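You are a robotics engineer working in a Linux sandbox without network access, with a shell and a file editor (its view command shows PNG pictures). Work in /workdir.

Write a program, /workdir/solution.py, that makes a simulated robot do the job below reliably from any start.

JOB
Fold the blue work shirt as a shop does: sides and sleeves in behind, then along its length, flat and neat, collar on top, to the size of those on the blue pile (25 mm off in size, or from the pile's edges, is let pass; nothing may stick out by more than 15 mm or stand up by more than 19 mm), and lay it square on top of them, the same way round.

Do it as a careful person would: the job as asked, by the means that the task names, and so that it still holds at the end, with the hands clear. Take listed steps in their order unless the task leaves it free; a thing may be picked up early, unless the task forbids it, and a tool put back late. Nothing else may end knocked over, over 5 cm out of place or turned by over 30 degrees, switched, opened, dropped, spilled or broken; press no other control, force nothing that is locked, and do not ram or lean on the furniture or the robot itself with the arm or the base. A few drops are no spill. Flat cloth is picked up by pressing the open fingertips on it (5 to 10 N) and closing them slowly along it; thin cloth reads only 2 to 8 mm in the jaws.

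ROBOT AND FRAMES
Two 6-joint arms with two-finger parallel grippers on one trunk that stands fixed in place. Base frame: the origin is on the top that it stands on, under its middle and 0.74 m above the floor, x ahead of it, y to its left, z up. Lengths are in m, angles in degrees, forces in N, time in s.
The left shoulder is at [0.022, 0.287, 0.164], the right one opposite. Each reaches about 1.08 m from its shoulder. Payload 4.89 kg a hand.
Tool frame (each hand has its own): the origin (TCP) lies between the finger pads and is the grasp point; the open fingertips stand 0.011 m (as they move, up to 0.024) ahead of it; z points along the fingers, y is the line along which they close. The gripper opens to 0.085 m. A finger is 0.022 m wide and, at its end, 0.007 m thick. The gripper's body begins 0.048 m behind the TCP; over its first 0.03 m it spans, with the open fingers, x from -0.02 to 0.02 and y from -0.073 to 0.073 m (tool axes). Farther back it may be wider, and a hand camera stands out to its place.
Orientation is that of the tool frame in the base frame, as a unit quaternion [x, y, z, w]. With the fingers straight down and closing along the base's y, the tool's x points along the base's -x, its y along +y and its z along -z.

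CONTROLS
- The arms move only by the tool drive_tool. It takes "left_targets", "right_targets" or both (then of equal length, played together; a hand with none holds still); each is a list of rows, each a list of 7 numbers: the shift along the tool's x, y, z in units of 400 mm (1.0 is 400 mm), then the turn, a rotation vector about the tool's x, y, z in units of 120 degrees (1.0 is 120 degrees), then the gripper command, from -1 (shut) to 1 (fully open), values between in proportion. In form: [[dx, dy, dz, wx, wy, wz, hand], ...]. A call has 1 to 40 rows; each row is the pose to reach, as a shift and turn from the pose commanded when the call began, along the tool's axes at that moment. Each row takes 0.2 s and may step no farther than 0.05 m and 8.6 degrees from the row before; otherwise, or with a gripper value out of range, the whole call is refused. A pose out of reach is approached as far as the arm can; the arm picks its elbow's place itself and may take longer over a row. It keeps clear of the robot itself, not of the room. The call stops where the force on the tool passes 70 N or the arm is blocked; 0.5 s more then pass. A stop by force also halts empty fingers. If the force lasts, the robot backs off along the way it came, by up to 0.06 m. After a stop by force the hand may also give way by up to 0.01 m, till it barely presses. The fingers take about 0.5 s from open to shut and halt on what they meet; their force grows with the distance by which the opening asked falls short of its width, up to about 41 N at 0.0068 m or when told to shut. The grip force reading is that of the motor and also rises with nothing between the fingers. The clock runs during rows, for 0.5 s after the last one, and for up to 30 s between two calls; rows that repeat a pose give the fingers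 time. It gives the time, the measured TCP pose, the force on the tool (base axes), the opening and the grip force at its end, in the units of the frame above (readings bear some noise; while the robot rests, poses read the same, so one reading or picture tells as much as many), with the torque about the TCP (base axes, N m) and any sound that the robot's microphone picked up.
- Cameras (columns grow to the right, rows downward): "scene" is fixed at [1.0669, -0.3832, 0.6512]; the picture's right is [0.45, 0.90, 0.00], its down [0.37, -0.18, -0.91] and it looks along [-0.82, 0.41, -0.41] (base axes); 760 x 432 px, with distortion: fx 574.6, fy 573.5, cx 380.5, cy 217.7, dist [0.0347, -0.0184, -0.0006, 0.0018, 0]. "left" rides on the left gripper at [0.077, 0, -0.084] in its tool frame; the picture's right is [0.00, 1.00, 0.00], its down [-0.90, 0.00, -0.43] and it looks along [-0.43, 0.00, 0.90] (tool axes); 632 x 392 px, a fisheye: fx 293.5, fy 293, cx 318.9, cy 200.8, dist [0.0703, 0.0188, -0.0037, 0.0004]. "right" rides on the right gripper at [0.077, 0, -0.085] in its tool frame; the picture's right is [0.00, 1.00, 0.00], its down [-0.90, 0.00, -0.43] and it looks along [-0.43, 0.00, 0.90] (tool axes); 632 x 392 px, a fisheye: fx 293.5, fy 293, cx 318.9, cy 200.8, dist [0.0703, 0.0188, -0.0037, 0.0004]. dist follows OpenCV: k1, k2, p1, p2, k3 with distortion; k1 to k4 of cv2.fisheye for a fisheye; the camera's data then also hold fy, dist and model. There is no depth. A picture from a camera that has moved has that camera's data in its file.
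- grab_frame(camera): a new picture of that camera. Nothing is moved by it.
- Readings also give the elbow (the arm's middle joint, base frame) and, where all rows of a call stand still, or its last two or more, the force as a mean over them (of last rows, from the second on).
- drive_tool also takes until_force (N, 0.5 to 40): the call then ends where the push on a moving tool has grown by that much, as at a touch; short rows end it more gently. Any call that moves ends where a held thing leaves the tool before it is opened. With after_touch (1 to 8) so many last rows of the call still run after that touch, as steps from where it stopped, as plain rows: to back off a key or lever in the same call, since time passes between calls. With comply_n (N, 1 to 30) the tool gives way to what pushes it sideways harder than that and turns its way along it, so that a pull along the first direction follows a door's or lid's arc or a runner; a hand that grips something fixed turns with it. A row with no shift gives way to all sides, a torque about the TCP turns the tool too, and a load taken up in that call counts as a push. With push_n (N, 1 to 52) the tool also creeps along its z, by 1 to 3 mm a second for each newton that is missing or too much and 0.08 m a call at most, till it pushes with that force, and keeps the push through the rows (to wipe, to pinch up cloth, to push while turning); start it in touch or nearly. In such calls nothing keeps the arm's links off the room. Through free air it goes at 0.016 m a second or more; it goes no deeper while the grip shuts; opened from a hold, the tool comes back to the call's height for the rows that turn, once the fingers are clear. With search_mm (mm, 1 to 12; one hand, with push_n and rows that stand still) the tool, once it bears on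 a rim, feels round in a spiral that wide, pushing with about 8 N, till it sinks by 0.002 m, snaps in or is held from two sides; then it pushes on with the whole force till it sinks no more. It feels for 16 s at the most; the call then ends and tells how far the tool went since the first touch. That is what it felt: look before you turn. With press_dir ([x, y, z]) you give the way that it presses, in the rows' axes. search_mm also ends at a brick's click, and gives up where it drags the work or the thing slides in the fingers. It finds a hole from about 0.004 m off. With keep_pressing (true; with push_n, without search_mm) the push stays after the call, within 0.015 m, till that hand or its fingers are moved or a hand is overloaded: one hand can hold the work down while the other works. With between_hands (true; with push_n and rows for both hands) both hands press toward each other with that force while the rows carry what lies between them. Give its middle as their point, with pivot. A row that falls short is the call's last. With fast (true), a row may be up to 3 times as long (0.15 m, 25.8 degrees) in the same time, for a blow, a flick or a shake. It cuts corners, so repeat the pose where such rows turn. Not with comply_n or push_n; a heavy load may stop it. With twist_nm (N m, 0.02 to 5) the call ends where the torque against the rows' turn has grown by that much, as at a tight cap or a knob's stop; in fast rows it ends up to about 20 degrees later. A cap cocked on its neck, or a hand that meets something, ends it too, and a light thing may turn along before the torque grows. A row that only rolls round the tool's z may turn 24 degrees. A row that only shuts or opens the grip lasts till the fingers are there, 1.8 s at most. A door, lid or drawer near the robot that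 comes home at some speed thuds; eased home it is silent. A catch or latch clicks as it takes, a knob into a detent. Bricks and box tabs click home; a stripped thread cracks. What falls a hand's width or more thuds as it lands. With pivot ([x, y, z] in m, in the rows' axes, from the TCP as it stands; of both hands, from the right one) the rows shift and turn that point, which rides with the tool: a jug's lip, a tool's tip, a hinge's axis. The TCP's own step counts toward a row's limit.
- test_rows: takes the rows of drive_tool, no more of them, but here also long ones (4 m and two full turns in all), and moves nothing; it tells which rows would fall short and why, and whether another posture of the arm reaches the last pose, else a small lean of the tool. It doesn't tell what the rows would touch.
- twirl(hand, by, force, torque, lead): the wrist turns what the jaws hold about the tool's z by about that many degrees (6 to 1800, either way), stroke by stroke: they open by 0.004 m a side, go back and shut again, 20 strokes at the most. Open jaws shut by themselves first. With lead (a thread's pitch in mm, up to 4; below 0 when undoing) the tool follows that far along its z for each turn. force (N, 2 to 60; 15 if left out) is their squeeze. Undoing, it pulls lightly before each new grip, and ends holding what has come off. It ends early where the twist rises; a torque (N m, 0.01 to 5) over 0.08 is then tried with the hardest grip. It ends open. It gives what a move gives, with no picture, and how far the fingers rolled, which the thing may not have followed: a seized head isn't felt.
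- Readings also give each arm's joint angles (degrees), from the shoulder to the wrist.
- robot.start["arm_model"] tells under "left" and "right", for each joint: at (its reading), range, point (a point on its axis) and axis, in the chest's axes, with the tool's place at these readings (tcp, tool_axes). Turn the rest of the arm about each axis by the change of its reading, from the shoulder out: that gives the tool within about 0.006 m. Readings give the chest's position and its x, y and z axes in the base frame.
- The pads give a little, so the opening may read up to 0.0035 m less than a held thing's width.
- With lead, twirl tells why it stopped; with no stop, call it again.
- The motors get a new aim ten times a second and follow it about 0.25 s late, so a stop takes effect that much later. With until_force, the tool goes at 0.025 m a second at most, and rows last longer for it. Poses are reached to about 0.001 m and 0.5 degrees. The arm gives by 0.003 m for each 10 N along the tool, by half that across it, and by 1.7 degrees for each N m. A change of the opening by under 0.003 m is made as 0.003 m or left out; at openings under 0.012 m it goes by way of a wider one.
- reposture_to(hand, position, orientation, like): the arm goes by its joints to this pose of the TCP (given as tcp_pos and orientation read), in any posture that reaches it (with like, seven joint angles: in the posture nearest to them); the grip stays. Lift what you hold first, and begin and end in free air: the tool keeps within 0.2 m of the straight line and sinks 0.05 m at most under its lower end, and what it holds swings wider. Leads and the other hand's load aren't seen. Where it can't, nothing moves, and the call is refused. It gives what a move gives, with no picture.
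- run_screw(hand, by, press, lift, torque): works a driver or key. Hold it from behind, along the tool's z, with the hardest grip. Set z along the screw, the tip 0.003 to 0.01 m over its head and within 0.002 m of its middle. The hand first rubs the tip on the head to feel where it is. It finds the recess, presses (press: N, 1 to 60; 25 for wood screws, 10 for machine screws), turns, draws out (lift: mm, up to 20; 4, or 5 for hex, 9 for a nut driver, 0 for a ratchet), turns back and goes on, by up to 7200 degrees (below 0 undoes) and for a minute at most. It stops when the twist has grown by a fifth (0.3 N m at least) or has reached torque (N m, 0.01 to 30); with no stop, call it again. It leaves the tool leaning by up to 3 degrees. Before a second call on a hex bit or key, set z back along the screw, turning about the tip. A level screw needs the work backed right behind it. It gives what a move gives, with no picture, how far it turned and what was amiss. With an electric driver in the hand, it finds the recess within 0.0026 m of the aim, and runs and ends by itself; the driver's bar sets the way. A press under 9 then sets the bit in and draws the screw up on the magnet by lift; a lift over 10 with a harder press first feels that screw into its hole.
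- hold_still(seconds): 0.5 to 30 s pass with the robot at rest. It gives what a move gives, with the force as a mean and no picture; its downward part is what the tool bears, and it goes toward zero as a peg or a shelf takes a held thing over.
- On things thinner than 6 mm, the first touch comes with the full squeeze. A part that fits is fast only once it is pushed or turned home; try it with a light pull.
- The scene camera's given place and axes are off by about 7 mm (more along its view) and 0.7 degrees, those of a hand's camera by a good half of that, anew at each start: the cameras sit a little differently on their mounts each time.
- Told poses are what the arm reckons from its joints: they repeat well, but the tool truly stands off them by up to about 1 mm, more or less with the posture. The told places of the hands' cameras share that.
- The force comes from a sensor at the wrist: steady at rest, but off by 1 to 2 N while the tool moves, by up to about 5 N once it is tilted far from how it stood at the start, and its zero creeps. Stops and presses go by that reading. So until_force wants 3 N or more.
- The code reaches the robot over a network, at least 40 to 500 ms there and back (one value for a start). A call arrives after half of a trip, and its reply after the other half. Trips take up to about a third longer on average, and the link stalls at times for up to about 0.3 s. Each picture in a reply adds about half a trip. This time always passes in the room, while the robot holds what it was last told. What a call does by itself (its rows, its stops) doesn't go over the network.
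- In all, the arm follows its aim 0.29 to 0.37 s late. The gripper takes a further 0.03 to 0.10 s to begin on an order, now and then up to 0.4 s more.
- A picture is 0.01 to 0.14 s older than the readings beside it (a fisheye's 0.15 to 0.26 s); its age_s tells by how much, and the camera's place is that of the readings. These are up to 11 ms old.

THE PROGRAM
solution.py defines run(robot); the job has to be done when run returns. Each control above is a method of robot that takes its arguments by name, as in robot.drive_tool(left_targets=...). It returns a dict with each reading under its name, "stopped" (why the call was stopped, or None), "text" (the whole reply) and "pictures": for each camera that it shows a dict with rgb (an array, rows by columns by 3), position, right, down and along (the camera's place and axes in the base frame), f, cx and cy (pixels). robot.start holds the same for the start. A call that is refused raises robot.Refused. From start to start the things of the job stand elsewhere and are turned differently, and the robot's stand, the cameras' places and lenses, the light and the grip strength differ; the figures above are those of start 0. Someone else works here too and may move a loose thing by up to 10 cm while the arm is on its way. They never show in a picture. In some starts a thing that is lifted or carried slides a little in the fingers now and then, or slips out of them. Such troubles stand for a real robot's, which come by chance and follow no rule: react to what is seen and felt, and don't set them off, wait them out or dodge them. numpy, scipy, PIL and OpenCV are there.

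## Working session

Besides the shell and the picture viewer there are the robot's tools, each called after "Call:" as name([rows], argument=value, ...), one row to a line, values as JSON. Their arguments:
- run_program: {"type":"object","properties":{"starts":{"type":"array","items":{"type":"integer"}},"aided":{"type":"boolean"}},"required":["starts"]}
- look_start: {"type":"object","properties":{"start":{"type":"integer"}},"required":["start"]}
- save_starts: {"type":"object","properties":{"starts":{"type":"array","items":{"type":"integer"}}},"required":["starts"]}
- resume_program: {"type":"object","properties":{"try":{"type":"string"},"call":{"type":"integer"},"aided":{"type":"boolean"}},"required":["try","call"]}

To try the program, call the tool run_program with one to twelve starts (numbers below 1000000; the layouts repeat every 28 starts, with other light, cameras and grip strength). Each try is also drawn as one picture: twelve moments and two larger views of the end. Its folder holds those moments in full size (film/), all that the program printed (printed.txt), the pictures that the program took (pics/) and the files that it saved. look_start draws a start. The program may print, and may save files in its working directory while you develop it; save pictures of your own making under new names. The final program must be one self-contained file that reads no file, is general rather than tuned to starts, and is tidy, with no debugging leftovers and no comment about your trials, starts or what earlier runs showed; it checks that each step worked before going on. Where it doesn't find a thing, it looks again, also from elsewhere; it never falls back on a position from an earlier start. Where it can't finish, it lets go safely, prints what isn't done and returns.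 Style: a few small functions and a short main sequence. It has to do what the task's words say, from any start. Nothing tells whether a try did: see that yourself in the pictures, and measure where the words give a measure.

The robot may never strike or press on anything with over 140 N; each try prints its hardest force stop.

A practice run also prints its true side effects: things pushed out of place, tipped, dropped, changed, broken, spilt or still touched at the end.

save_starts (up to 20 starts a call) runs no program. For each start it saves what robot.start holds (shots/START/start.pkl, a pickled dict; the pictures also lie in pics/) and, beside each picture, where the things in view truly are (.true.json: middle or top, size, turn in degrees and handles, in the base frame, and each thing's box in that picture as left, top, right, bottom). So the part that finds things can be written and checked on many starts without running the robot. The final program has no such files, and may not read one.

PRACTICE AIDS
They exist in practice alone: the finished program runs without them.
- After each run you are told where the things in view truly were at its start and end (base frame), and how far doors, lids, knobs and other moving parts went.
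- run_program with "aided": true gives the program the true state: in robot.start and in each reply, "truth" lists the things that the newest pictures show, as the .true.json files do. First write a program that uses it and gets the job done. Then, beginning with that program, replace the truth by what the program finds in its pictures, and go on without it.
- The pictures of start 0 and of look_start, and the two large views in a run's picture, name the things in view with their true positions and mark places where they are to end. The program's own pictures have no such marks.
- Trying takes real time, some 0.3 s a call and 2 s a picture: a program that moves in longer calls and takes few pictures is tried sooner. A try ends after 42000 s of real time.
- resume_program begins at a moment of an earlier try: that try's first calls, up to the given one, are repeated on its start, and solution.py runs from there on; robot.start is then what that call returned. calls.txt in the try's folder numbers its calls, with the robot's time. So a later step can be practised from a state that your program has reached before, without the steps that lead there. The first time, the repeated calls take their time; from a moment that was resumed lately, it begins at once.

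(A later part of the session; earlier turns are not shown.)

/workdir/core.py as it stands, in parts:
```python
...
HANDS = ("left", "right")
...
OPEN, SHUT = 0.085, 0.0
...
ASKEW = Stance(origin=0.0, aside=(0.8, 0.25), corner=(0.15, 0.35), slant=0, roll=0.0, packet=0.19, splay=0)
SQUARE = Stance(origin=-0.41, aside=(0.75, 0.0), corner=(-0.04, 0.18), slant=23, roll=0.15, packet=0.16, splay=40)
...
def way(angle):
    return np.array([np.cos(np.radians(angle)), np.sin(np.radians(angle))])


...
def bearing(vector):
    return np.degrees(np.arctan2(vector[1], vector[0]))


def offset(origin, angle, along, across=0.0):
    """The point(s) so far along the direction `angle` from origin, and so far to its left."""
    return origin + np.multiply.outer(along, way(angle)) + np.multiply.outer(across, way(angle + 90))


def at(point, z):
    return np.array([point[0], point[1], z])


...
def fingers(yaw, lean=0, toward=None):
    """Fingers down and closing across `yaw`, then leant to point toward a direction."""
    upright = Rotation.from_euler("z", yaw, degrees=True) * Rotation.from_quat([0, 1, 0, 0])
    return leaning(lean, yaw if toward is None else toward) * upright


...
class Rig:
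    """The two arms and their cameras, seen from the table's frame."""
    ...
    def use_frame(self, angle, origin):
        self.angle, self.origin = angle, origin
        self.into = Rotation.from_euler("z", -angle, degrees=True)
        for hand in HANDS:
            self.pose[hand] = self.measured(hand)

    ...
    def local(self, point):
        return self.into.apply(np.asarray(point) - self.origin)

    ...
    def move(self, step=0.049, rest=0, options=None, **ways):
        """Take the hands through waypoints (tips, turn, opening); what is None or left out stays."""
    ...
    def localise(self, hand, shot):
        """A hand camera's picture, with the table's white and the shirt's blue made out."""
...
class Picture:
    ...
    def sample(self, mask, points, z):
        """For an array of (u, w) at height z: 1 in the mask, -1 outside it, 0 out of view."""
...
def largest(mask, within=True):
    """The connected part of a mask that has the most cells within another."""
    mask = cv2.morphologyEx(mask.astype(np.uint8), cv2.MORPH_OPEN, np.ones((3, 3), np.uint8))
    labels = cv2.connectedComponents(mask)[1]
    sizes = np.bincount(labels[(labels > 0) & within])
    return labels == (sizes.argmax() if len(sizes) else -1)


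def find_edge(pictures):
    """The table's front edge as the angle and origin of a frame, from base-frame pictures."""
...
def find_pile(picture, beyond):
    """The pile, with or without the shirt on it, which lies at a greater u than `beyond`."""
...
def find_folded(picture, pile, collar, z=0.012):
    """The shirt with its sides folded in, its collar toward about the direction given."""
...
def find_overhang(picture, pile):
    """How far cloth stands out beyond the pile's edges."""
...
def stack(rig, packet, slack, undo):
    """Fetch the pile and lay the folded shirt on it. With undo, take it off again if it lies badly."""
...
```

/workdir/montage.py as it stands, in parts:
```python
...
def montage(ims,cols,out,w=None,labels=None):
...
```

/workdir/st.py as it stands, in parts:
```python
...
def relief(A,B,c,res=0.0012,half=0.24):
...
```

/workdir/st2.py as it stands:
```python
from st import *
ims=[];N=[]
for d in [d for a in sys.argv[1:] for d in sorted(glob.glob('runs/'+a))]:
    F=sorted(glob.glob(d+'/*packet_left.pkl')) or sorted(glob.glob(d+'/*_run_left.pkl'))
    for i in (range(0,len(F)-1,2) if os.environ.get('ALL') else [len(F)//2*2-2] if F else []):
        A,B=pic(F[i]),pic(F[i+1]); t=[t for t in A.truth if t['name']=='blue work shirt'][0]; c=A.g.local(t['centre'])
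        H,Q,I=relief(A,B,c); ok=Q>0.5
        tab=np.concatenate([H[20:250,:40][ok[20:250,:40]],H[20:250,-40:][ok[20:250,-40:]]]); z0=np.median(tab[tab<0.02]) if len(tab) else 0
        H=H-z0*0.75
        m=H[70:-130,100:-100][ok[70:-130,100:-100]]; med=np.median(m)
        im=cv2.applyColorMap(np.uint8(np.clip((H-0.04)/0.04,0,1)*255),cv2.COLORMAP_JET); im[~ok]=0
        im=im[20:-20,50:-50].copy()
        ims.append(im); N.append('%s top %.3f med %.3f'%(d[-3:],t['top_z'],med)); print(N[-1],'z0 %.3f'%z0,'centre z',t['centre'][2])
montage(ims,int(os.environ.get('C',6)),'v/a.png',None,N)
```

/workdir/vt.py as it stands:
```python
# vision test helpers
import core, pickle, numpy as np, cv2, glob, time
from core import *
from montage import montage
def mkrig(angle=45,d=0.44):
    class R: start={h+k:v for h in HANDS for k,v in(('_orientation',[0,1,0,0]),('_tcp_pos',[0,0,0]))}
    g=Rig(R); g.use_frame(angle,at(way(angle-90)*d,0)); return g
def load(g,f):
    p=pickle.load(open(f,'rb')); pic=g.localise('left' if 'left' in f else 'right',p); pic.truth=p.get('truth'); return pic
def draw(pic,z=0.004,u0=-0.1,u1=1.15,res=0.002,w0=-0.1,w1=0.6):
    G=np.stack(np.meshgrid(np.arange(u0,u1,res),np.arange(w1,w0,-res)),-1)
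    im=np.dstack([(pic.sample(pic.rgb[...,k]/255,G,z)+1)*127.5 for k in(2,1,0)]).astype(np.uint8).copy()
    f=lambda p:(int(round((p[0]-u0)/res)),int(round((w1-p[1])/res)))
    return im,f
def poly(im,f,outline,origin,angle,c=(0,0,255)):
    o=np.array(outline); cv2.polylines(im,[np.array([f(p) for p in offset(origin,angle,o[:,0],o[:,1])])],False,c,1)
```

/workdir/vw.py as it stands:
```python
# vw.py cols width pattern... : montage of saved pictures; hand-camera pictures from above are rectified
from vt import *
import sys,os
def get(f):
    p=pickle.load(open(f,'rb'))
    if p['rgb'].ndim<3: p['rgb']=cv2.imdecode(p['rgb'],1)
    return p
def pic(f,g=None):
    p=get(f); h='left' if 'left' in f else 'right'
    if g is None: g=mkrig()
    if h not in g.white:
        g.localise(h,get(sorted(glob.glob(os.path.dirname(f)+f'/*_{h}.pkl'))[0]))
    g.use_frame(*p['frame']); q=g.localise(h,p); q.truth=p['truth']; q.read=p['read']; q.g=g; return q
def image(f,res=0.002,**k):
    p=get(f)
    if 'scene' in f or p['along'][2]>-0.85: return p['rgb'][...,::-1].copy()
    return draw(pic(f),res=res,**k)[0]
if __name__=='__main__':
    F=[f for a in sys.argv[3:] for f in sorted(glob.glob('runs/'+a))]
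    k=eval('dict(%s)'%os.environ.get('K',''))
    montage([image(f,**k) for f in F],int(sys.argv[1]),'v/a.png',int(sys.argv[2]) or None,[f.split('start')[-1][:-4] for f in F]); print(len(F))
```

View /workdir/runs/036_start364/film.png

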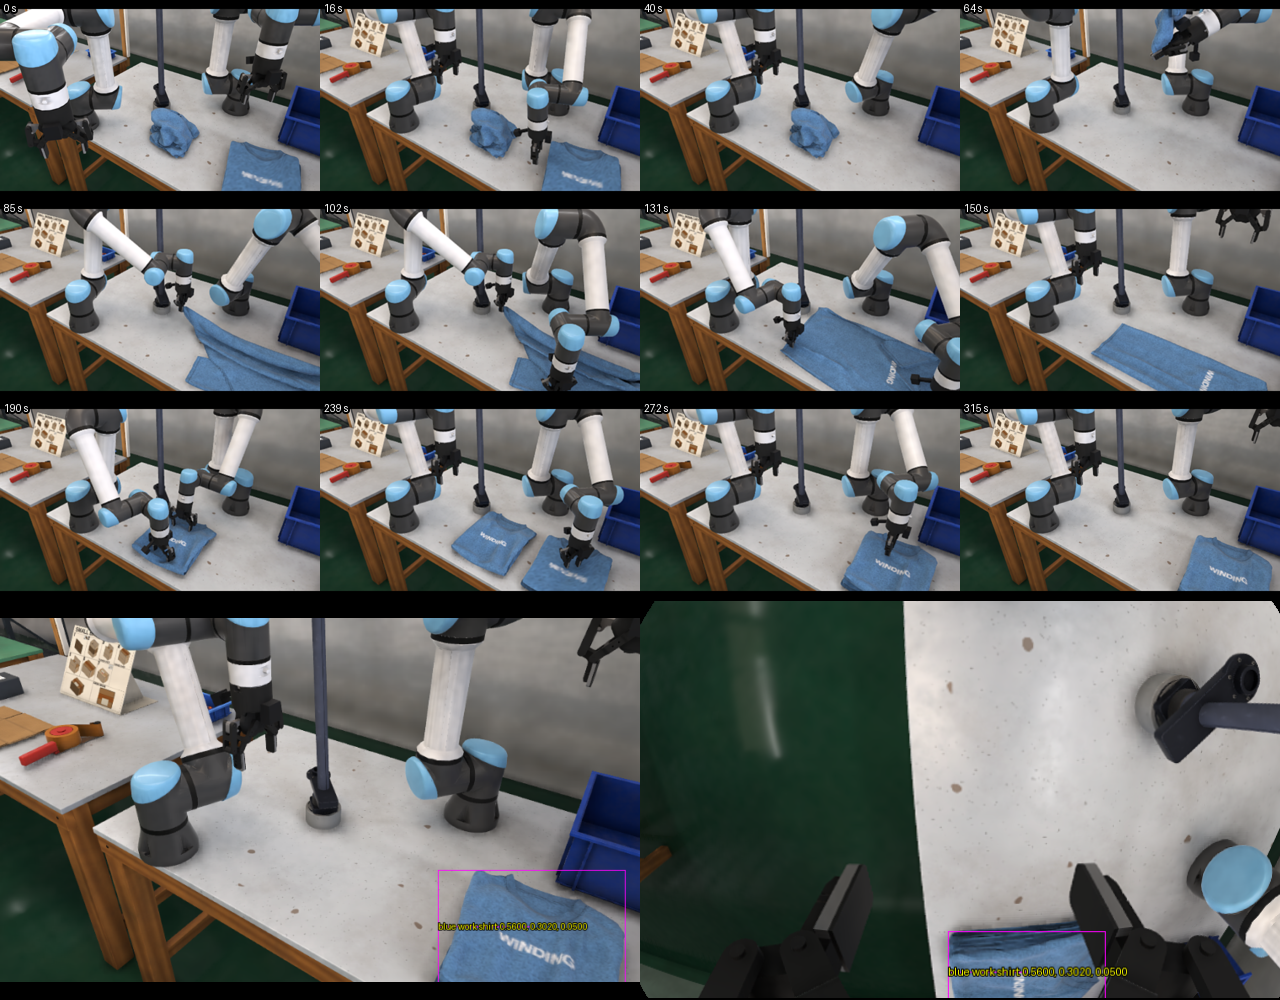

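```bash
cd /workdir && cat runs/036_start364/pics/115_left.json; echo; tail -25 runs/036_start364/calls.txt | cut -c1-200; cat fin.py; cat st.py; cat montage.py
```

```text
{"position": [0.4465, 0.3241, 0.6364], "right": [0.7074, 0.7067, 0.0095], "down": [0.6498, -0.6557, 0.3845], "along": [0.2779, -0.2658, -0.9231], "f": 293.5, "cx": 318.9, "cy": 200.8, "fy": 293.0, "dist": [0.0703, 0.0188, -0.0037, 0.0004], "model": "fisheye", "age_s": 0.176}
72 231.6 s drive_tool
73 231.8 s grab_frame
74 235.7 s drive_tool
75 239.3 s drive_tool
76 240.9 s drive_tool
77 245.2 s drive_tool
78 248.9 s drive_tool
79 254.5 s drive_tool
80 260.2 s drive_tool
81 263.4 s drive_tool
82 272.3 s drive_tool
83 280.1 s drive_tool
84 282.4 s drive_tool
85 291.3 s drive_tool
86 292.5 s drive_tool
87 296.0 s drive_tool
88 296.1 s grab_frame
89 297.8 s drive_tool
90 298.0 s grab_frame
91 302.9 s drive_tool
92 305.5 s drive_tool
93 309.6 s drive_tool
94 311.5 s drive_tool
95 314.9 s drive_tool
96 315.1 s grab_frame
# fin.py pattern... : top views with the true rectangles
from vw import *
def over(f,z=0.05,res=0.001,hw=0.24,hl=0.26):
    a=pic(f); g=a.g
    T=[t for t in a.truth if t['name']=='blue work shirt'][0]; c=g.local(T['corners'])[:,:2].mean(0)
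    if z is None: z=g.local(T['corners'])[:,2].mean()
    im,F=draw(a,z=z,res=res,u0=c[0]-hw,u1=c[0]+hw,w0=c[1]-hl,w1=c[1]+hl)
    cv2.polylines(im,[np.array([F(p) for p in g.local(T['corners'])])],True,(0,0,255),1)
    for p in g.local(T['own_corners']): cv2.circle(im,F(p),3,(0,255,255),1)
    cv2.circle(im,F(g.local(T['neck'])),4,(255,0,255),1); cv2.circle(im,F(g.local(T['centre'])),4,(0,0,255),1)
    for t in a.truth:
        if t['name']=='folded blue work shirt':
            o=g.local(t['centre'])[:2]; y=t['yaw']-g.angle
            cv2.polylines(im,[np.array([F(offset(o,y,i*0.143,j*0.186)) for i,j in((1,1),(1,-1),(-1,-1),(-1,1))])],True,(0,255,0) if t['centre'][2]>0.02 else (0,150,0),1)
    return im
if __name__=='__main__':
    F=[f for a in sys.argv[3:] for f in sorted(glob.glob('runs/'+a))]
    montage([over(f,None) for f in F],int(sys.argv[1]),'v/a.png',int(sys.argv[2]) or None,[f.split('start')[-1][:-4] for f in F]); print(len(F))
from vw import *
import core
def relief(A,B,c,res=0.0012,half=0.24):
    g=np.stack(np.meshgrid(np.arange(-half,half,res)+c[0],np.arange(half,-half,-res)+c[1]),-1)
    Z=np.arange(-0.01,0.105,0.001); S=[]
    def hp(q,z):
        i=q.sample(q.rgb.mean(2)/255,g,z); i=i-cv2.GaussianBlur(i,(0,0),3); return i
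    for z in Z:
        a,b=hp(A,z),hp(B,z); G=lambda x:cv2.GaussianBlur(x,(0,0),6)
        S.append(np.max([G(a*np.roll(b,k,0))/np.sqrt(G(a*a)*G(b*b)+1e-12) for k in(-1,0,1)],0))
    S=np.array(S); return Z[S.argmax(0)],S.max(0),(A.sample(A.rgb.mean(2)/255,g,0.06)+1)*127
if __name__=='__main__':
  ims=[];N=[]
  for d in [d for a in sys.argv[1:] for d in sorted(glob.glob('runs/'+a))]:
    F=sorted(glob.glob(d+'/*packet_left.pkl'))
    for i in range(0,len(F)-1,2):
        A,B=pic(F[i]),pic(F[i+1]); t=[t for t in A.truth if t['name']=='blue work shirt'][0]; c=A.g.local(t['centre'])
        H,Q,I=relief(A,B,c); ok=Q>0.45; m=H[70:-70,100:-100][ok[70:-70,100:-100]]
        im=cv2.applyColorMap(np.uint8(np.clip((H-0.04)/0.05,0,1)*255),cv2.COLORMAP_JET); im[~ok]=0
        if i==0: ims.append(cv2.cvtColor(np.uint8(I),cv2.COLOR_GRAY2BGR)); N.append(d[-3:])
        ims.append(im); N.append('%s top %.3f med %.3f p99 %.3f'%(d[-3:],t['top_z'],np.median(m),np.percentile(m,99))); print(N[-1],ok.mean())
  montage(ims,int(os.environ.get('C',4)),'v/a.png',None,N)
import sys,cv2,numpy as np
def montage(ims,cols,out,w=None,labels=None):
    ims=[cv2.imread(i) if isinstance(i,str) else i for i in ims]
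    if w: ims=[cv2.resize(i,(w,int(i.shape[0]*w/i.shape[1])),interpolation=cv2.INTER_AREA) for i in ims]
    H=max(i.shape[0] for i in ims);W=max(i.shape[1] for i in ims)
    rows=(len(ims)+cols-1)//cols
    M=np.zeros((rows*H,cols*W,3),np.uint8)
    for k,i in enumerate(ims):
        if i.ndim==2: i=cv2.cvtColor(i,cv2.COLOR_GRAY2BGR)
        i=i.copy()
        cv2.putText(i,str(labels[k] if labels else k),(4,16),0,0.55,(0,0,255),2)
        M[k//cols*H:k//cols*H+i.shape[0],k%cols*W:k%cols*W+i.shape[1]]=i
    cv2.imwrite(out,M)
if __name__=='__main__':
    import os
    montage(sys.argv[4:],int(sys.argv[2]),sys.argv[1],int(sys.argv[3]),[os.path.basename(a)[:-4] for a in sys.argv[4:]])
```

```bash
cd /workdir && cat > un.py <<'EOF'
# un.py RUN* : measure unaided tries from the program's own pictures
import sys,glob,json,os,cv2,numpy as np
from core import *
from montage import montage
def shot(f):
    d=json.load(open(f[:-4]+'.json')); d['rgb']=cv2.imread(f)[...,::-1]; return d
class G(Rig):
    def __init__(s): s.white={}; s.frame(0.0,np.zeros(3))
    def frame(s,a,o): s.angle,s.origin=a,o; s.into=Rotation.from_euler('z',-a,degrees=True)
def load(d):
    F=[f for f in sorted(glob.glob(d+'/pics/*.png')) if '/000_' not in f]
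    T=[float(l.split()[1]) for l in open(d+'/calls.txt') if 'grab_frame' in l]
    g=G(); a,foot=find_edge([g.localise(h,shot(f)) for h,f in zip(HANDS,F)])
    st=SQUARE if a>70 else ASKEW; g.frame(a,foot+at(st.origin*way(a),0))
    return g,F,T
def rect(p,c,collar,z,res=0.0012,hw=0.19,hl=0.225):
    al,ac=np.meshgrid(np.arange(hl,-hl,-res),np.arange(hw,-hw,-res),indexing='ij')
    P=offset(c,collar,al,ac)
    im=np.dstack([(p.sample(p.rgb[...,k]/255,P,z)+1)*127.5 for k in (2,1,0)]).astype(np.uint8).copy()
    m=p.sample(p.cloth,P,z)>0
    for e,col in((0,(0,255,0)),(0.025,(0,0,255))):
        cv2.rectangle(im,(int((hw-0.143-e)/res),int((hl-0.186-e)/res)),(int((hw+0.143+e)/res),int((hl+0.186+e)/res)),col,1)
    return im,m,al,ac
if __name__=='__main__':
    A,B,C,N=[],[],[],[]
    for d in [d for a in sys.argv[1:] for d in sorted(glob.glob('runs/'+a))]:
        g,F,T=load(d)
        if len(F)!=len(T): print(d,'pictures',len(F),'of',len(T))
        gaps=np.diff(T); K=[i for i in range(len(gaps)) if gaps[i]>50]
        if not K or len(F)!=len(T): continue
        k=K[-1]; P=lambda i:g.localise('left',shot(F[i]))
        home=find_pile(P(3),0.2); pile=find_pile(P(k),0.3); end=find_pile(P(-1),0.2)
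        j=max(i for i in range(k) if gaps[i]>15 and gaps[i+1]<5 and i+1<k)+1
        far=find_pile(P(j+1),0.6); pk=find_folded(P(j),far,90)
        im,m,al,ac=rect(P(k+1),pile.centre,pile.collar,0.05); m=largest(m)
        print(d[-3:],'packet %.3f x %.3f ragged %.3f'%(pk.width,pk.length,pk.ragged),'over %.3f'%find_overhang(P(k+1),pile),
              'sides L %.3f R %.3f collar %.3f hem %.3f'%(ac[m].max()-0.143,-ac[m].min()-0.143,al[m].max()-0.186,-al[m].min()-0.186),
              'pile off home',np.round(end.centre-home.centre,3),round(end.collar-home.collar,1))
        A.append(im); B.append(rect(P(-1),end.centre,end.collar,0.05)[0]); C.append(rect(P(j),pk.centre,pk.collar,0.012)[0]); N.append(d[-3:])
    montage(A,4,'v/a.png',None,N); montage(B,4,'v/b.png',None,N); montage(C,4,'v/c.png',None,N)
EOF
python un.py '036*'
```

```text
364 packet 0.283 x 0.366 ragged 0.007 over 0.017 sides L 0.000 R 0.017 collar -0.001 hem 0.002 pile off home [0.015 0.003] -9.0
365 packet 0.284 x 0.371 ragged 0.006 over 0.012 sides L 0.000 R 0.013 collar 0.005 hem -0.002 pile off home [0.003 0.002] -4.0
366 packet 0.278 x 0.377 ragged 0.003 over 0.011 sides L -0.006 R 0.009 collar 0.005 hem 0.003 pile off home [0.001 0.003] 1.0
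367 packet 0.285 x 0.372 ragged 0.009 over 0.017 sides L 0.011 R 0.015 collar -0.001 hem 0.004 pile off home [ 0.008 -0.003] -2.0
368 packet 0.282 x 0.378 ragged 0.004 over 0.012 sides L 0.006 R 0.010 collar 0.004 hem 0.002 pile off home [0.    0.003] 0.5
369 packet 0.278 x 0.377 ragged 0.008 over 0.009 sides L -0.003 R 0.008 collar 0.010 hem -0.002 pile off home [ 0.    -0.003] 0.5
370 packet 0.290 x 0.359 ragged 0.004 over 0.016 sides L 0.007 R 0.015 collar -0.005 hem 0.001 pile off home [0.013 0.   ] 1.0
371 packet 0.275 x 0.377 ragged 0.006 over 0.015 sides L 0.005 R 0.013 collar 0.007 hem 0.004 pile off home [0.007 0.003] 1.0
372 packet 0.270 x 0.362 ragged 0.006 over 0.008 sides L 0.007 R 0.005 collar -0.004 hem -0.004 pile off home [0.007 0.003] 1.0
373 packet 0.275 x 0.378 ragged 0.012 over 0.011 sides L 0.000 R 0.010 collar 0.004 hem 0.003 pile off home [0.001 0.   ] 2.0
374 packet 0.291 x 0.387 ragged 0.006 over 0.018 sides L 0.003 R 0.016 collar 0.010 hem 0.007 pile off home [-0.017  0.005] 10.0
375 packet 0.275 x 0.366 ragged 0.004 over 0.006 sides L 0.004 R 0.004 collar 0.001 hem -0.001 pile off home [0.004 0.007] 2.0
```

View /workdir/v/a.png

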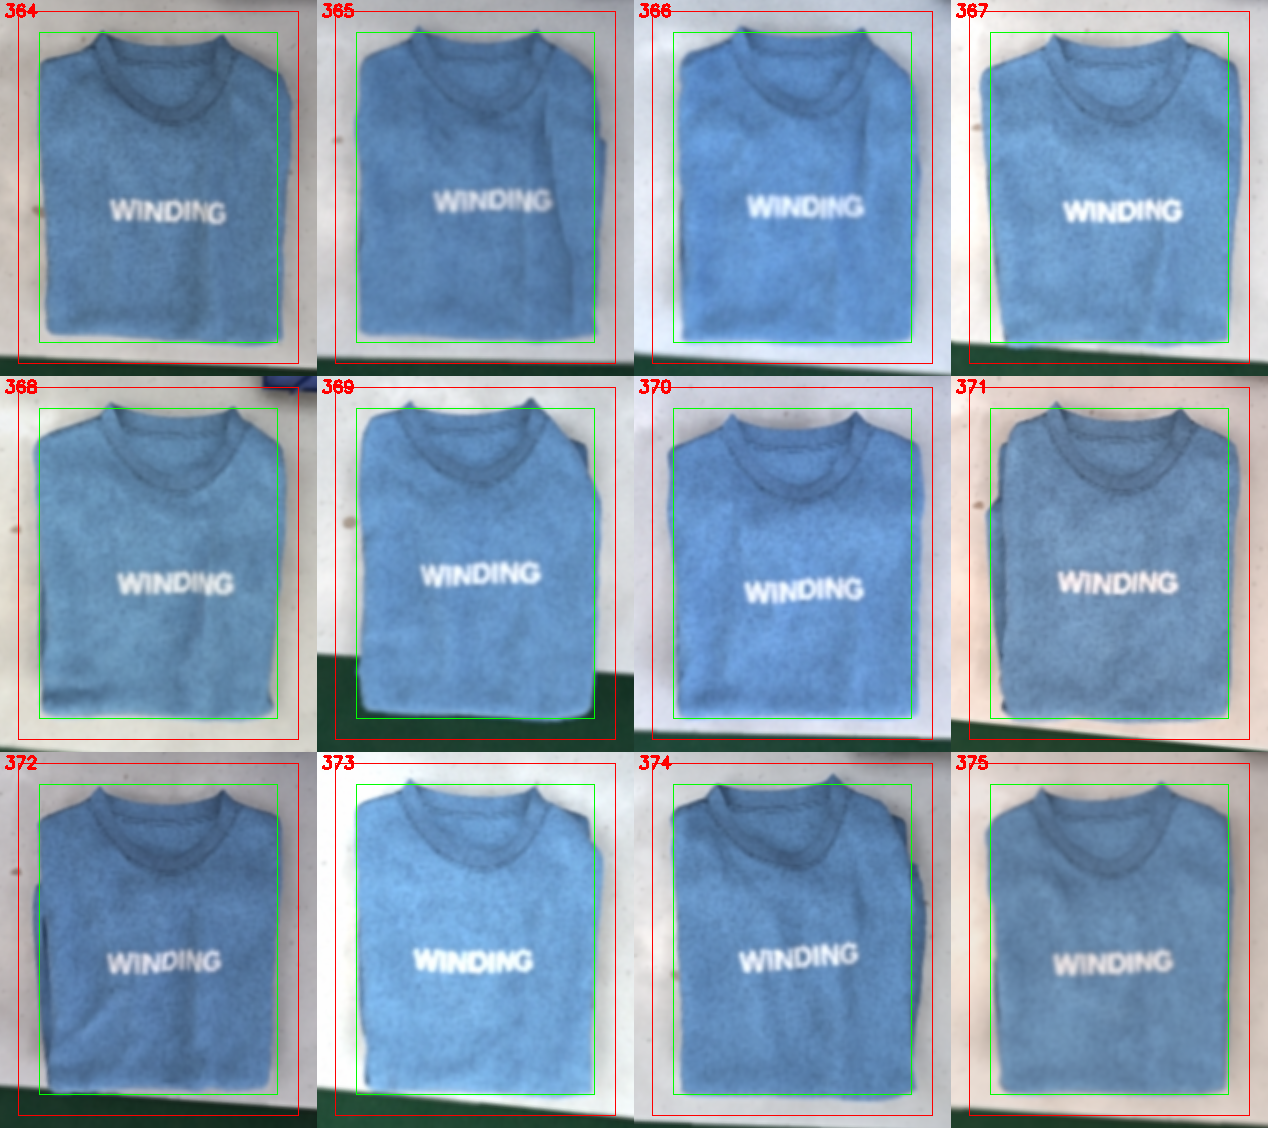

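View /workdir/v/b.png

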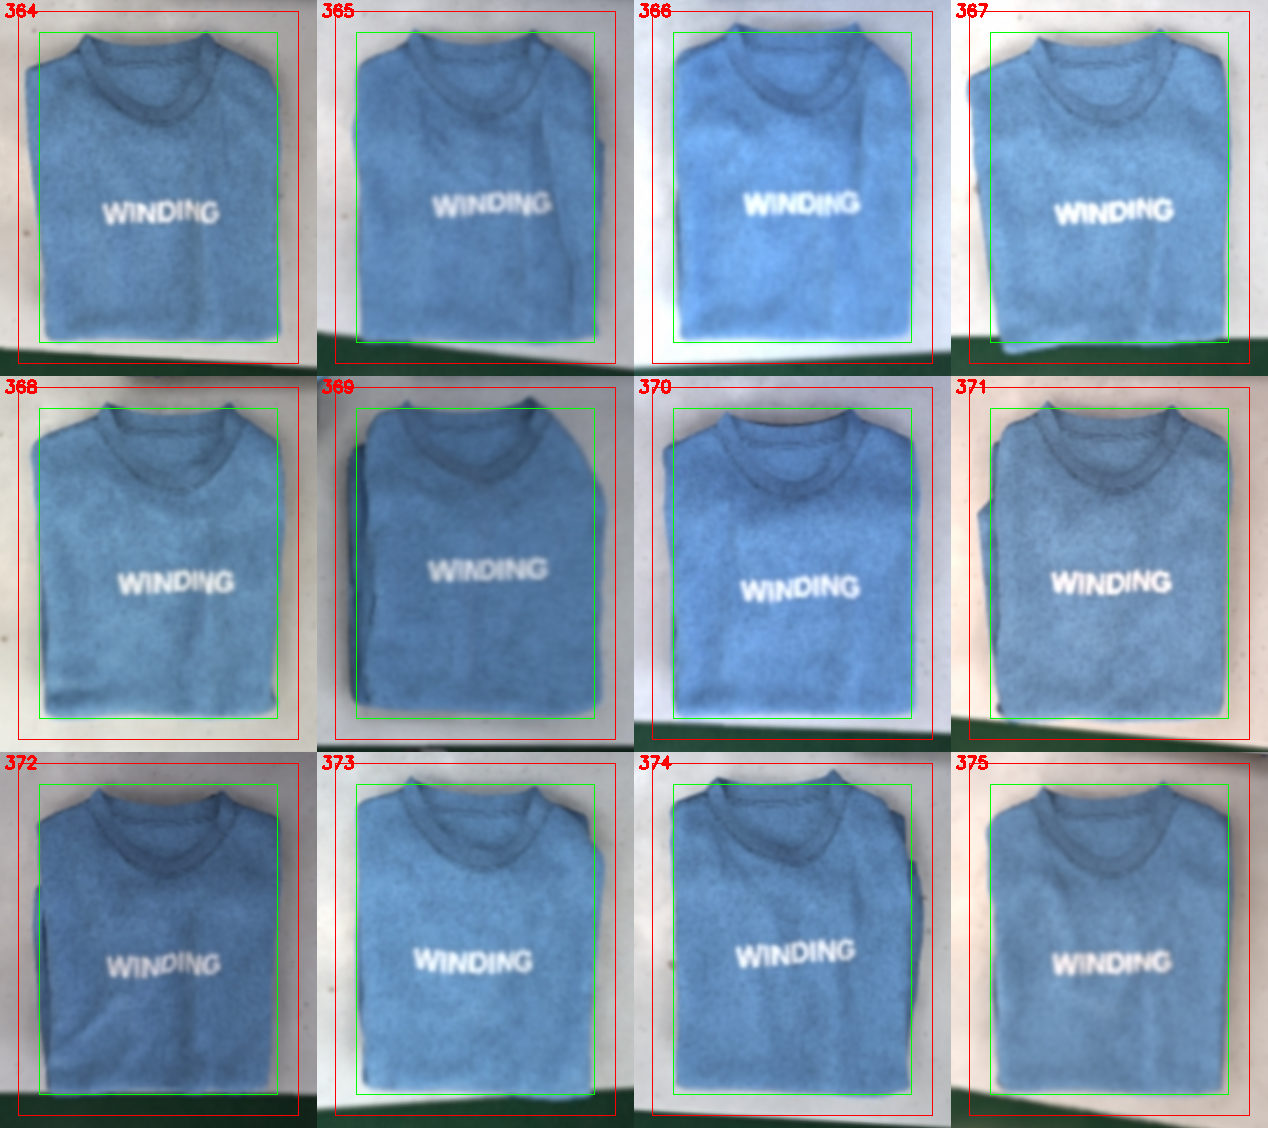

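```bash
cd /workdir && cat vw.py | head -40; python - <<'EOF'
import pickle
d=pickle.load(open('/workdir/runs/035_start343/'+sorted(f for f in __import__('os').listdir('/workdir/runs/035_start343') if 'packet_left' in f)[-1],'rb'))
for t in d['truth']: print(t)
EOF
cat > endm.py <<'EOF'


# ---- measuring the end state of a replayed try
import pickle
def run(robot):
    rig = Rig(robot)
    r = robot.grab_frame(camera='left')
    T = [t for t in r['truth'] if t['name'] == 'blue work shirt'][0]
    for t in r['truth']: print(t)
    angle = bearing(r['pictures']['left']['right'])
    rig.use_frame(angle, np.zeros(3))
    c = rig.local(T['centre'])[:2]
    for i, du in enumerate((-0.07, 0.07)):
        rig.move(rest=2, left=[(at(c + (du, 0), 0.34), fingers(-90, -15), OPEN)])
        r = robot.grab_frame(camera='left')
        d = dict(r['pictures']['left']); d['truth'] = r['truth']; d['frame'] = (rig.angle, rig.origin); d['where'] = 'packet'
        d['read'] = {k: v for k, v in rig.state.items() if k not in ('pictures', 'arm_model', 'truth')}
        d['rgb'] = cv2.imencode('.png', np.asarray(d['rgb']))[1]
        pickle.dump(d, open(f'{i:03d}_packet_left.pkl', 'wb'))
EOF
cat core.py endm.py > solution.py
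```

```text
# vw.py cols width pattern... : montage of saved pictures; hand-camera pictures from above are rectified
from vt import *
import sys,os
def get(f):
    p=pickle.load(open(f,'rb'))
    if p['rgb'].ndim<3: p['rgb']=cv2.imdecode(p['rgb'],1)
    return p
def pic(f,g=None):
    p=get(f); h='left' if 'left' in f else 'right'
    if g is None: g=mkrig()
    if h not in g.white:
        g.localise(h,get(sorted(glob.glob(os.path.dirname(f)+f'/*_{h}.pkl'))[0]))
    g.use_frame(*p['frame']); q=g.localise(h,p); q.truth=p['truth']; q.read=p['read']; q.g=g; return q
def image(f,res=0.002,**k):
    p=get(f)
    if 'scene' in f or p['along'][2]>-0.85: return p['rgb'][...,::-1].copy()
    return draw(pic(f),res=res,**k)[0]
if __name__=='__main__':
    F=[f for a in sys.argv[3:] for f in sorted(glob.glob('runs/'+a))]
    k=eval('dict(%s)'%os.environ.get('K',''))
    montage([image(f,**k) for f in F],int(sys.argv[1]),'v/a.png',int(sys.argv[2]) or None,[f.split('start')[-1][:-4] for f in F]); print(len(F))
{'name': 'blue work shirt', 'centre': [0.511, 0.249, 0.05], 'corners': [[0.459, 0.461, 0.045], [0.284, 0.243, 0.045], [0.548, 0.044, 0.053], [0.715, 0.234, 0.05]], 'top_z': 0.071, 'own_corners': [[0.358, 0.239, 0.041], [0.518, 0.342, 0.041], [0.423, 0.273, 0.048], [0.468, 0.337, 0.041]], 'lies_open': 0.31, 'neck': [0.367, 0.378, 0.041]}
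{'name': 'folded blue work shirt', 'centre': [0.496, 0.264, 0.029], 'size': [0.286, 0.372, 0.02], 'yaw': 48.0, 'tilt': 0, 'foot_top_z': [0.02, 0.039]}
{'name': 'folded blue work shirt', 'centre': [0.49, 0.266, 0.009], 'size': [0.286, 0.372, 0.02], 'yaw': 46.0, 'tilt': 0, 'foot_top_z': [-0.004, 0.022]}
```

Call:
resume_program(try="036_start374", call=105, aided=true)

```text
start 374: the program ran to its end; ended at 343 s after 5 calls; force stops 0; side effects: none; picture: runs/037_start374/film.png
truly, at the start (base frame, m): blue work shirt middle [0.251, -0.076, 0.045], its own corners (two of the hem, then the upper outer ends) [[0.241, -0.083, 0.055], [0.317, -0.132, 0.002], [0.255, -0.102, 0.001], [0.343, 0.009, 0.001]], the middle of its top edge [0.282, -0.054, 0.004], 13% lying open; folded blue work shirt middle [0.505, 0.28, 0.029], turned 39.0 degrees; folded blue work shirt middle [0.511, 0.292, 0.009], turned 36.0 degrees
truly, at the end (base frame, m): blue work shirt middle [0.503, 0.264, 0.05], its own corners (two of the hem, then the upper outer ends) [[0.389, 0.302, 0.041], [0.502, 0.426, 0.041], [0.425, 0.285, 0.063], [0.488, 0.35, 0.049]], the middle of its top edge [0.335, 0.377, 0.041], 30% lying open; folded blue work shirt middle [0.484, 0.275, 0.029], turned 47.0 degrees; folded blue work shirt middle [0.479, 0.278, 0.009], turned 45.0 degrees
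{'name': 'blue work shirt', 'centre': [0.503, 0.264, 0.05], 'corners': [[0.436, 0.464, 0.041], [0.277, 0.28, 0.054], [0.527, 0.055, 0.051], [0.714, 0.257, 0.049]], 'top_z': 0.072, 'own_corners': [[0.389, 0.302, 0.041], [0.502, 0.426, 0.041], [0.425, 0.285, 0.063], [0.488, 0.35, 0.049]], 'lies_open': 0.3, 'neck': [0.335, 0.377, 0.041]}
```

```bash
cd /workdir; ls runs/037_start374; python st2.py '037*'
```

```text
000_packet_left.pkl
001_packet_left.pkl
calls.txt
film
film.png
pics
printed.txt
solution.py
374 top 0.072 med 0.061 z0 0.003 centre z 0.05
```

Call:
resume_program(try="036_start365", call=148, aided=true)

```text
start 365: the program ran to its end; ended at 450 s after 5 calls; force stops 0; side effects: none; picture: runs/038_start365/film.png
truly, at the start (base frame, m): blue work shirt middle [0.283, -0.019, 0.045], its own corners (two of the hem, then the upper outer ends) [[0.275, -0.028, 0.055], [0.361, -0.056, 0.002], [0.294, -0.044, 0.001], [0.35, 0.087, 0.001]], the middle of its top edge [0.307, 0.011, 0.004], 13% lying open; folded blue work shirt middle [0.622, 0.302, 0.029], turned 55.0 degrees; folded blue work shirt middle [0.618, 0.304, 0.009], turned 53.0 degrees
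truly, at the end (base frame, m): blue work shirt middle [0.643, 0.296, 0.051], its own corners (two of the hem, then the upper outer ends) [[0.509, 0.276, 0.044], [0.645, 0.42, 0.041], [0.559, 0.308, 0.056], [0.592, 0.36, 0.045]], the middle of its top edge [0.486, 0.406, 0.041], 30% lying open; folded blue work shirt middle [0.626, 0.302, 0.029], turned 53.0 degrees; folded blue work shirt middle [0.617, 0.3, 0.009], turned 51.0 degrees
{'name': 'blue work shirt', 'centre': [0.643, 0.296, 0.051], 'corners': [[0.605, 0.499, 0.045], [0.424, 0.293, 0.054], [0.681, 0.091, 0.058], [0.853, 0.312, 0.049]], 'top_z': 0.078, 'own_corners': [[0.509, 0.276, 0.044], [0.645, 0.42, 0.041], [0.559, 0.308, 0.056], [0.592, 0.36, 0.045]], 'lies_open': 0.3, 'neck': [0.486, 0.406, 0.041]}
```

Call:
resume_program(try="036_start371", call=95, aided=true)

```text
start 371: the program ran to its end; ended at 304 s after 5 calls; force stops 0; side effects: none; picture: runs/039_start371/film.png
truly, at the start (base frame, m): blue work shirt middle [0.273, 0.007, 0.045], its own corners (two of the hem, then the upper outer ends) [[0.265, -0.002, 0.055], [0.351, -0.029, 0.002], [0.284, -0.017, 0.001], [0.34, 0.114, 0.001]], the middle of its top edge [0.297, 0.038, 0.004], 13% lying open; folded blue work shirt middle [0.631, 0.393, 0.029], turned 50.0 degrees; folded blue work shirt middle [0.63, 0.399, 0.009], turned 47.0 degrees
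truly, at the end (base frame, m): blue work shirt middle [0.648, 0.383, 0.05], its own corners (two of the hem, then the upper outer ends) [[0.511, 0.415, 0.041], [0.59, 0.516, 0.041], [0.561, 0.396, 0.058], [0.576, 0.451, 0.045]], the middle of its top edge [0.498, 0.507, 0.041], 30% lying open; folded blue work shirt middle [0.628, 0.394, 0.029], turned 51.0 degrees; folded blue work shirt middle [0.621, 0.394, 0.009], turned 49.0 degrees
{'name': 'blue work shirt', 'centre': [0.648, 0.383, 0.05], 'corners': [[0.614, 0.599, 0.042], [0.43, 0.412, 0.062], [0.69, 0.183, 0.047], [0.854, 0.386, 0.06]], 'top_z': 0.073, 'own_corners': [[0.511, 0.415, 0.041], [0.59, 0.516, 0.041], [0.561, 0.396, 0.058], [0.576, 0.451, 0.045]], 'lies_open': 0.3, 'neck': [0.498, 0.507, 0.041]}
```

Call:
resume_program(try="036_start366", call=95, aided=true)

```text
start 366: the program ran to its end; ended at 321 s after 5 calls; force stops 0; side effects: none; picture: runs/040_start366/film.png
truly, at the start (base frame, m): blue work shirt middle [0.339, -0.027, 0.045], its own corners (two of the hem, then the upper outer ends) [[0.329, -0.034, 0.055], [0.408, -0.079, 0.002], [0.345, -0.053, 0.001], [0.427, 0.063, 0.001]], the middle of its top edge [0.369, -0.003, 0.004], 13% lying open; folded blue work shirt middle [0.718, 0.412, 0.029], turned 41.0 degrees; folded blue work shirt middle [0.724, 0.425, 0.009], turned 39.0 degrees
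truly, at the end (base frame, m): blue work shirt middle [0.728, 0.404, 0.05], its own corners (two of the hem, then the upper outer ends) [[0.624, 0.46, 0.041], [0.734, 0.549, 0.041], [0.631, 0.428, 0.058], [0.711, 0.496, 0.049]], the middle of its top edge [0.592, 0.554, 0.041], 30% lying open; folded blue work shirt middle [0.71, 0.414, 0.029], turned 42.0 degrees; folded blue work shirt middle [0.71, 0.423, 0.009], turned 40.0 degrees
{'name': 'blue work shirt', 'centre': [0.728, 0.404, 0.05], 'corners': [[0.509, 0.441, 0.054], [0.733, 0.197, 0.06], [0.936, 0.38, 0.045], [0.642, 0.616, 0.045]], 'top_z': 0.077, 'own_corners': [[0.624, 0.46, 0.041], [0.734, 0.549, 0.041], [0.631, 0.428, 0.058], [0.711, 0.496, 0.049]], 'lies_open': 0.3, 'neck': [0.592, 0.554, 0.041]}
```

Call:
resume_program(try="036_start367", call=140, aided=true)

```text
start 367: the program ran to its end; ended at 410 s after 5 calls; force stops 0; side effects: none; picture: runs/041_start367/film.png
truly, at the start (base frame, m): blue work shirt middle [0.331, -0.038, 0.045], its own corners (two of the hem, then the upper outer ends) [[0.327, -0.049, 0.055], [0.417, -0.049, 0.002], [0.349, -0.058, 0.001], [0.363, 0.084, 0.001]], the middle of its top edge [0.345, -0.002, 0.004], 13% lying open; folded blue work shirt middle [0.59, 0.256, 0.029], turned 48.0 degrees; folded blue work shirt middle [0.59, 0.263, 0.009], turned 45.0 degrees
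truly, at the end (base frame, m): blue work shirt middle [0.609, 0.241, 0.05], its own corners (two of the hem, then the upper outer ends) [[0.461, 0.269, 0.041], [0.575, 0.352, 0.041], [0.529, 0.266, 0.053], [0.559, 0.323, 0.044]], the middle of its top edge [0.467, 0.37, 0.041], 31% lying open; folded blue work shirt middle [0.59, 0.252, 0.029], turned 48.0 degrees; folded blue work shirt middle [0.585, 0.255, 0.009], turned 47.0 degrees
{'name': 'blue work shirt', 'centre': [0.609, 0.241, 0.05], 'corners': [[0.577, 0.467, 0.034], [0.386, 0.237, 0.05], [0.646, 0.035, 0.052], [0.82, 0.234, 0.048]], 'top_z': 0.073, 'own_corners': [[0.461, 0.269, 0.041], [0.575, 0.352, 0.041], [0.529, 0.266, 0.053], [0.559, 0.323, 0.044]], 'lies_open': 0.31, 'neck': [0.467, 0.37, 0.041]}
```

Call:
resume_program(try="036_start368", call=95, aided=true)

```text
start 368: the program ran to its end; ended at 338 s after 5 calls; force stops 0; side effects: none; picture: runs/042_start368/film.png
truly, at the start (base frame, m): blue work shirt middle [0.319, 0.046, 0.045], its own corners (two of the hem, then the upper outer ends) [[0.311, 0.037, 0.055], [0.395, 0.005, 0.002], [0.329, 0.021, 0.001], [0.391, 0.149, 0.001]], the middle of its top edge [0.345, 0.075, 0.004], 13% lying open; folded blue work shirt middle [0.625, 0.355, 0.029], turned 44.0 degrees; folded blue work shirt middle [0.628, 0.366, 0.009], turned 42.0 degrees
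truly, at the end (base frame, m): blue work shirt middle [0.635, 0.344, 0.05], its own corners (two of the hem, then the upper outer ends) [[0.521, 0.395, 0.042], [0.602, 0.477, 0.044], [0.543, 0.357, 0.056], [0.599, 0.429, 0.046]], the middle of its top edge [0.503, 0.488, 0.041], 30% lying open; folded blue work shirt middle [0.621, 0.357, 0.029], turned 46.0 degrees; folded blue work shirt middle [0.617, 0.362, 0.009], turned 45.0 degrees
{'name': 'blue work shirt', 'centre': [0.635, 0.344, 0.05], 'corners': [[0.622, 0.561, 0.049], [0.418, 0.351, 0.048], [0.655, 0.138, 0.059], [0.844, 0.34, 0.052]], 'top_z': 0.072, 'own_corners': [[0.521, 0.395, 0.042], [0.602, 0.477, 0.044], [0.543, 0.357, 0.056], [0.599, 0.429, 0.046]], 'lies_open': 0.3, 'neck': [0.503, 0.488, 0.041]}
```

Call:
resume_program(try="036_start373", call=95, aided=true)

```text
start 373: the program ran to its end; ended at 342 s after 5 calls; force stops 0; side effects: none; picture: runs/043_start373/film.png
truly, at the start (base frame, m): blue work shirt middle [0.43, 0.051, 0.045], its own corners (two of the hem, then the upper outer ends) [[0.426, 0.04, 0.055], [0.516, 0.045, 0.002], [0.449, 0.032, 0.001], [0.454, 0.174, 0.001]], the middle of its top edge [0.442, 0.088, 0.004], 13% lying open; folded blue work shirt middle [0.713, 0.389, 0.029], turned 39.0 degrees; folded blue work shirt middle [0.719, 0.401, 0.009], turned 36.0 degrees
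truly, at the end (base frame, m): blue work shirt middle [0.727, 0.375, 0.05], its own corners (two of the hem, then the upper outer ends) [[0.616, 0.462, 0.047], [0.718, 0.522, 0.041], [0.651, 0.402, 0.056], [0.719, 0.488, 0.052]], the middle of its top edge [0.598, 0.515, 0.041], 29% lying open; folded blue work shirt middle [0.716, 0.391, 0.029], turned 41.0 degrees; folded blue work shirt middle [0.717, 0.399, 0.009], turned 38.0 degrees
{'name': 'blue work shirt', 'centre': [0.727, 0.375, 0.05], 'corners': [[0.506, 0.415, 0.047], [0.729, 0.175, 0.058], [0.938, 0.339, 0.055], [0.727, 0.573, 0.048]], 'top_z': 0.071, 'own_corners': [[0.616, 0.462, 0.047], [0.718, 0.522, 0.041], [0.651, 0.402, 0.056], [0.719, 0.488, 0.052]], 'lies_open': 0.29, 'neck': [0.598, 0.515, 0.041]}
```

```bash
cd /workdir; cat > em.py <<'EOF'
# em.py : end states of replayed tries against the true pile
from st import *
PILES={374:(0.484,0.275,47),365:(0.626,0.302,53),371:(0.628,0.394,51),366:(0.71,0.414,42),367:(0.59,0.252,48),368:(0.621,0.357,46),373:(0.716,0.391,41)}
if os.path.exists('piles.txt'): PILES.update(eval(open('piles.txt').read()))
ims=[];N=[]
for d in [d for a in sys.argv[1:] for d in sorted(glob.glob('runs/'+a))]:
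    F=sorted(glob.glob(d+'/00?_packet_left.pkl')); s=int(d.split('start')[1])
    if len(F)<2: continue
    A,B=pic(F[0]),pic(F[1]); g=A.g; t=[t for t in A.truth if t['name']=='blue work shirt'][0]
    x,y,yaw=PILES[s]; c=g.local([x,y,0])[:2]; yaw-=g.angle
    H,Q,I=relief(A,B,c); ok=Q>0.5; res,half=0.0012,0.24
    G=np.stack(np.meshgrid(np.arange(-half,half,res)+c[0],np.arange(half,-half,-res)+c[1]),-1)
    tab=np.concatenate([H[20:250,:40][ok[20:250,:40]],H[20:250,-40:][ok[20:250,-40:]]]); z0=np.median(tab[tab<0.02]); H=H-0.75*z0
    ac,al=(G-c)@way(yaw),(G-c)@way(yaw+90)
    m=largest((A.sample(A.cloth,G,0.05)>0)&(B.sample(B.cloth,G,0.05)>0))
    inner=ok&(abs(ac)<0.12)&(abs(al)<0.15); med=np.median(H[inner])
    rows=[(ac[m&(abs(al-k)<0.002)].min(),ac[m&(abs(al-k)<0.002)].max()) for k in np.arange(-0.1,0.12,0.01)]; L,R=np.median(rows,0)
    C=g.local(t['corners'])[:,:2]-c
    print(s,'top %.3f med %.3f stands up %.3f | sides %.3f %.3f extreme %.3f %.3f | collar %.3f'%(t['top_z'],med,t['top_z']-med,-L-.143,R-.143,-ac[m].min()-.143,ac[m].max()-.143,al[m].max()-.186),'corners',np.round(np.c_[C@way(yaw),C@way(yaw+90)],3).tolist())
    im=cv2.applyColorMap(np.uint8(np.clip((H-0.04)/0.04,0,1)*255),cv2.COLORMAP_JET); im[~ok]=0
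    P=np.array([offset(c,yaw,i*0.143,j*0.186) for i,j in((1,1),(1,-1),(-1,-1),(-1,1))])-c
    cv2.polylines(im,[np.int32(np.c_[P[:,0]+half,half-P[:,1]]/res)],True,(255,255,255),1)
    ims.append(im[20:-20,45:-45].copy()); N.append('%d top %.3f med %.3f'%(s,t['top_z'],med))
montage(ims,4,'v/a.png',None,N)
EOF
python em.py '03[7-9]*' '04*'
```

```text
374 top 0.072 med 0.059 stands up 0.013 | sides -0.002 0.008 extreme 0.006 0.013 | collar 0.010 corners [[0.105, 0.164], [-0.138, 0.155], [-0.132, -0.181], [0.144, -0.18]]
365 top 0.078 med 0.061 stands up 0.017 | sides -0.005 0.009 extreme -0.001 0.015 | collar 0.008 corners [[0.145, 0.135], [-0.129, 0.156], [-0.135, -0.171], [0.145, -0.175]]
371 top 0.073 med 0.057 stands up 0.016 | sides -0.003 0.005 extreme 0.007 0.012 | collar 0.004 corners [[0.151, 0.14], [-0.111, 0.165], [-0.125, -0.181], [0.136, -0.181]]
366 top 0.077 med 0.058 stands up 0.019 | sides -0.004 0.002 extreme -0.001 0.007 | collar 0.010 corners [[-0.131, 0.155], [-0.128, -0.177], [0.145, -0.176], [0.085, 0.196]]
367 top 0.073 med 0.055 stands up 0.018 | sides 0.005 0.009 extreme 0.013 0.013 | collar -0.000 corners [[0.151, 0.154], [-0.148, 0.142], [-0.124, -0.187], [0.141, -0.183]]
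368 top 0.072 med 0.059 stands up 0.013 | sides -0.002 0.005 extreme 0.007 0.010 | collar 0.008 corners [[0.147, 0.141], [-0.145, 0.142], [-0.134, -0.177], [0.143, -0.172]]
373 top 0.071 med 0.059 stands up 0.012 | sides -0.004 0.002 extreme -0.002 0.012 | collar 0.002 corners [[-0.143, 0.156], [-0.132, -0.172], [0.133, -0.185], [0.128, 0.13]]
```

View /workdir/v/a.png

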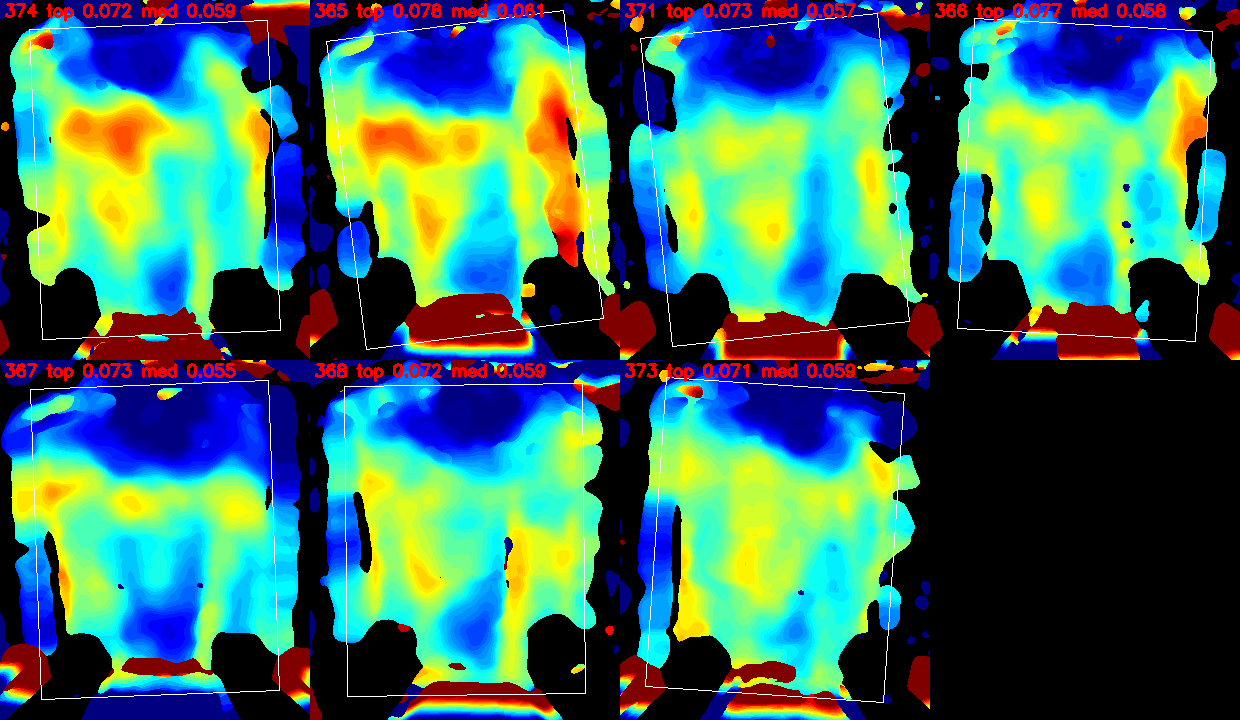

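```bash
cd /workdir && cp core.py solution.py && cat > un2.py <<'EOF'
# stages of an unaided try, contrast raised
from un import *
def boost(im):
    g=im.astype(np.float32); m=np.median(g[120:260,80:230].reshape(-1,3),0)
    return np.clip((g/m-1)*3.5*128+128,0,255).astype(np.uint8)[...,0]
ims=[];N=[]
for d in [d for a in sys.argv[1:] for d in sorted(glob.glob('runs/'+a))]:
    g,F,T=load(d); gaps=np.diff(T); k=[i for i in range(len(gaps)) if gaps[i]>50][-1]; P=lambda i:g.localise('left',shot(F[i]))
    pile=find_pile(P(k),0.3); j=max(i for i in range(k) if gaps[i]>15 and gaps[i+1]<5 and i+1<k)+1
    far=find_pile(P(j+1),0.6)
    for i,c in((j-2,0),(j-1,0),(j,90)):
        pk=find_folded(P(i),far,c); ims.append(boost(rect(P(i),offset(pk.centre,pk.collar,pk.length/2-0.186),pk.collar,0.012)[0])); N.append(d[-3:])
    ims.append(boost(rect(P(k+1),pile.centre,pile.collar,0.05)[0])); N.append('pile')
montage(ims,4,'v/a.png',None,N)
EOF
python un2.py 036_start365 036_start366 036_start367
```

```text
(no output)
```

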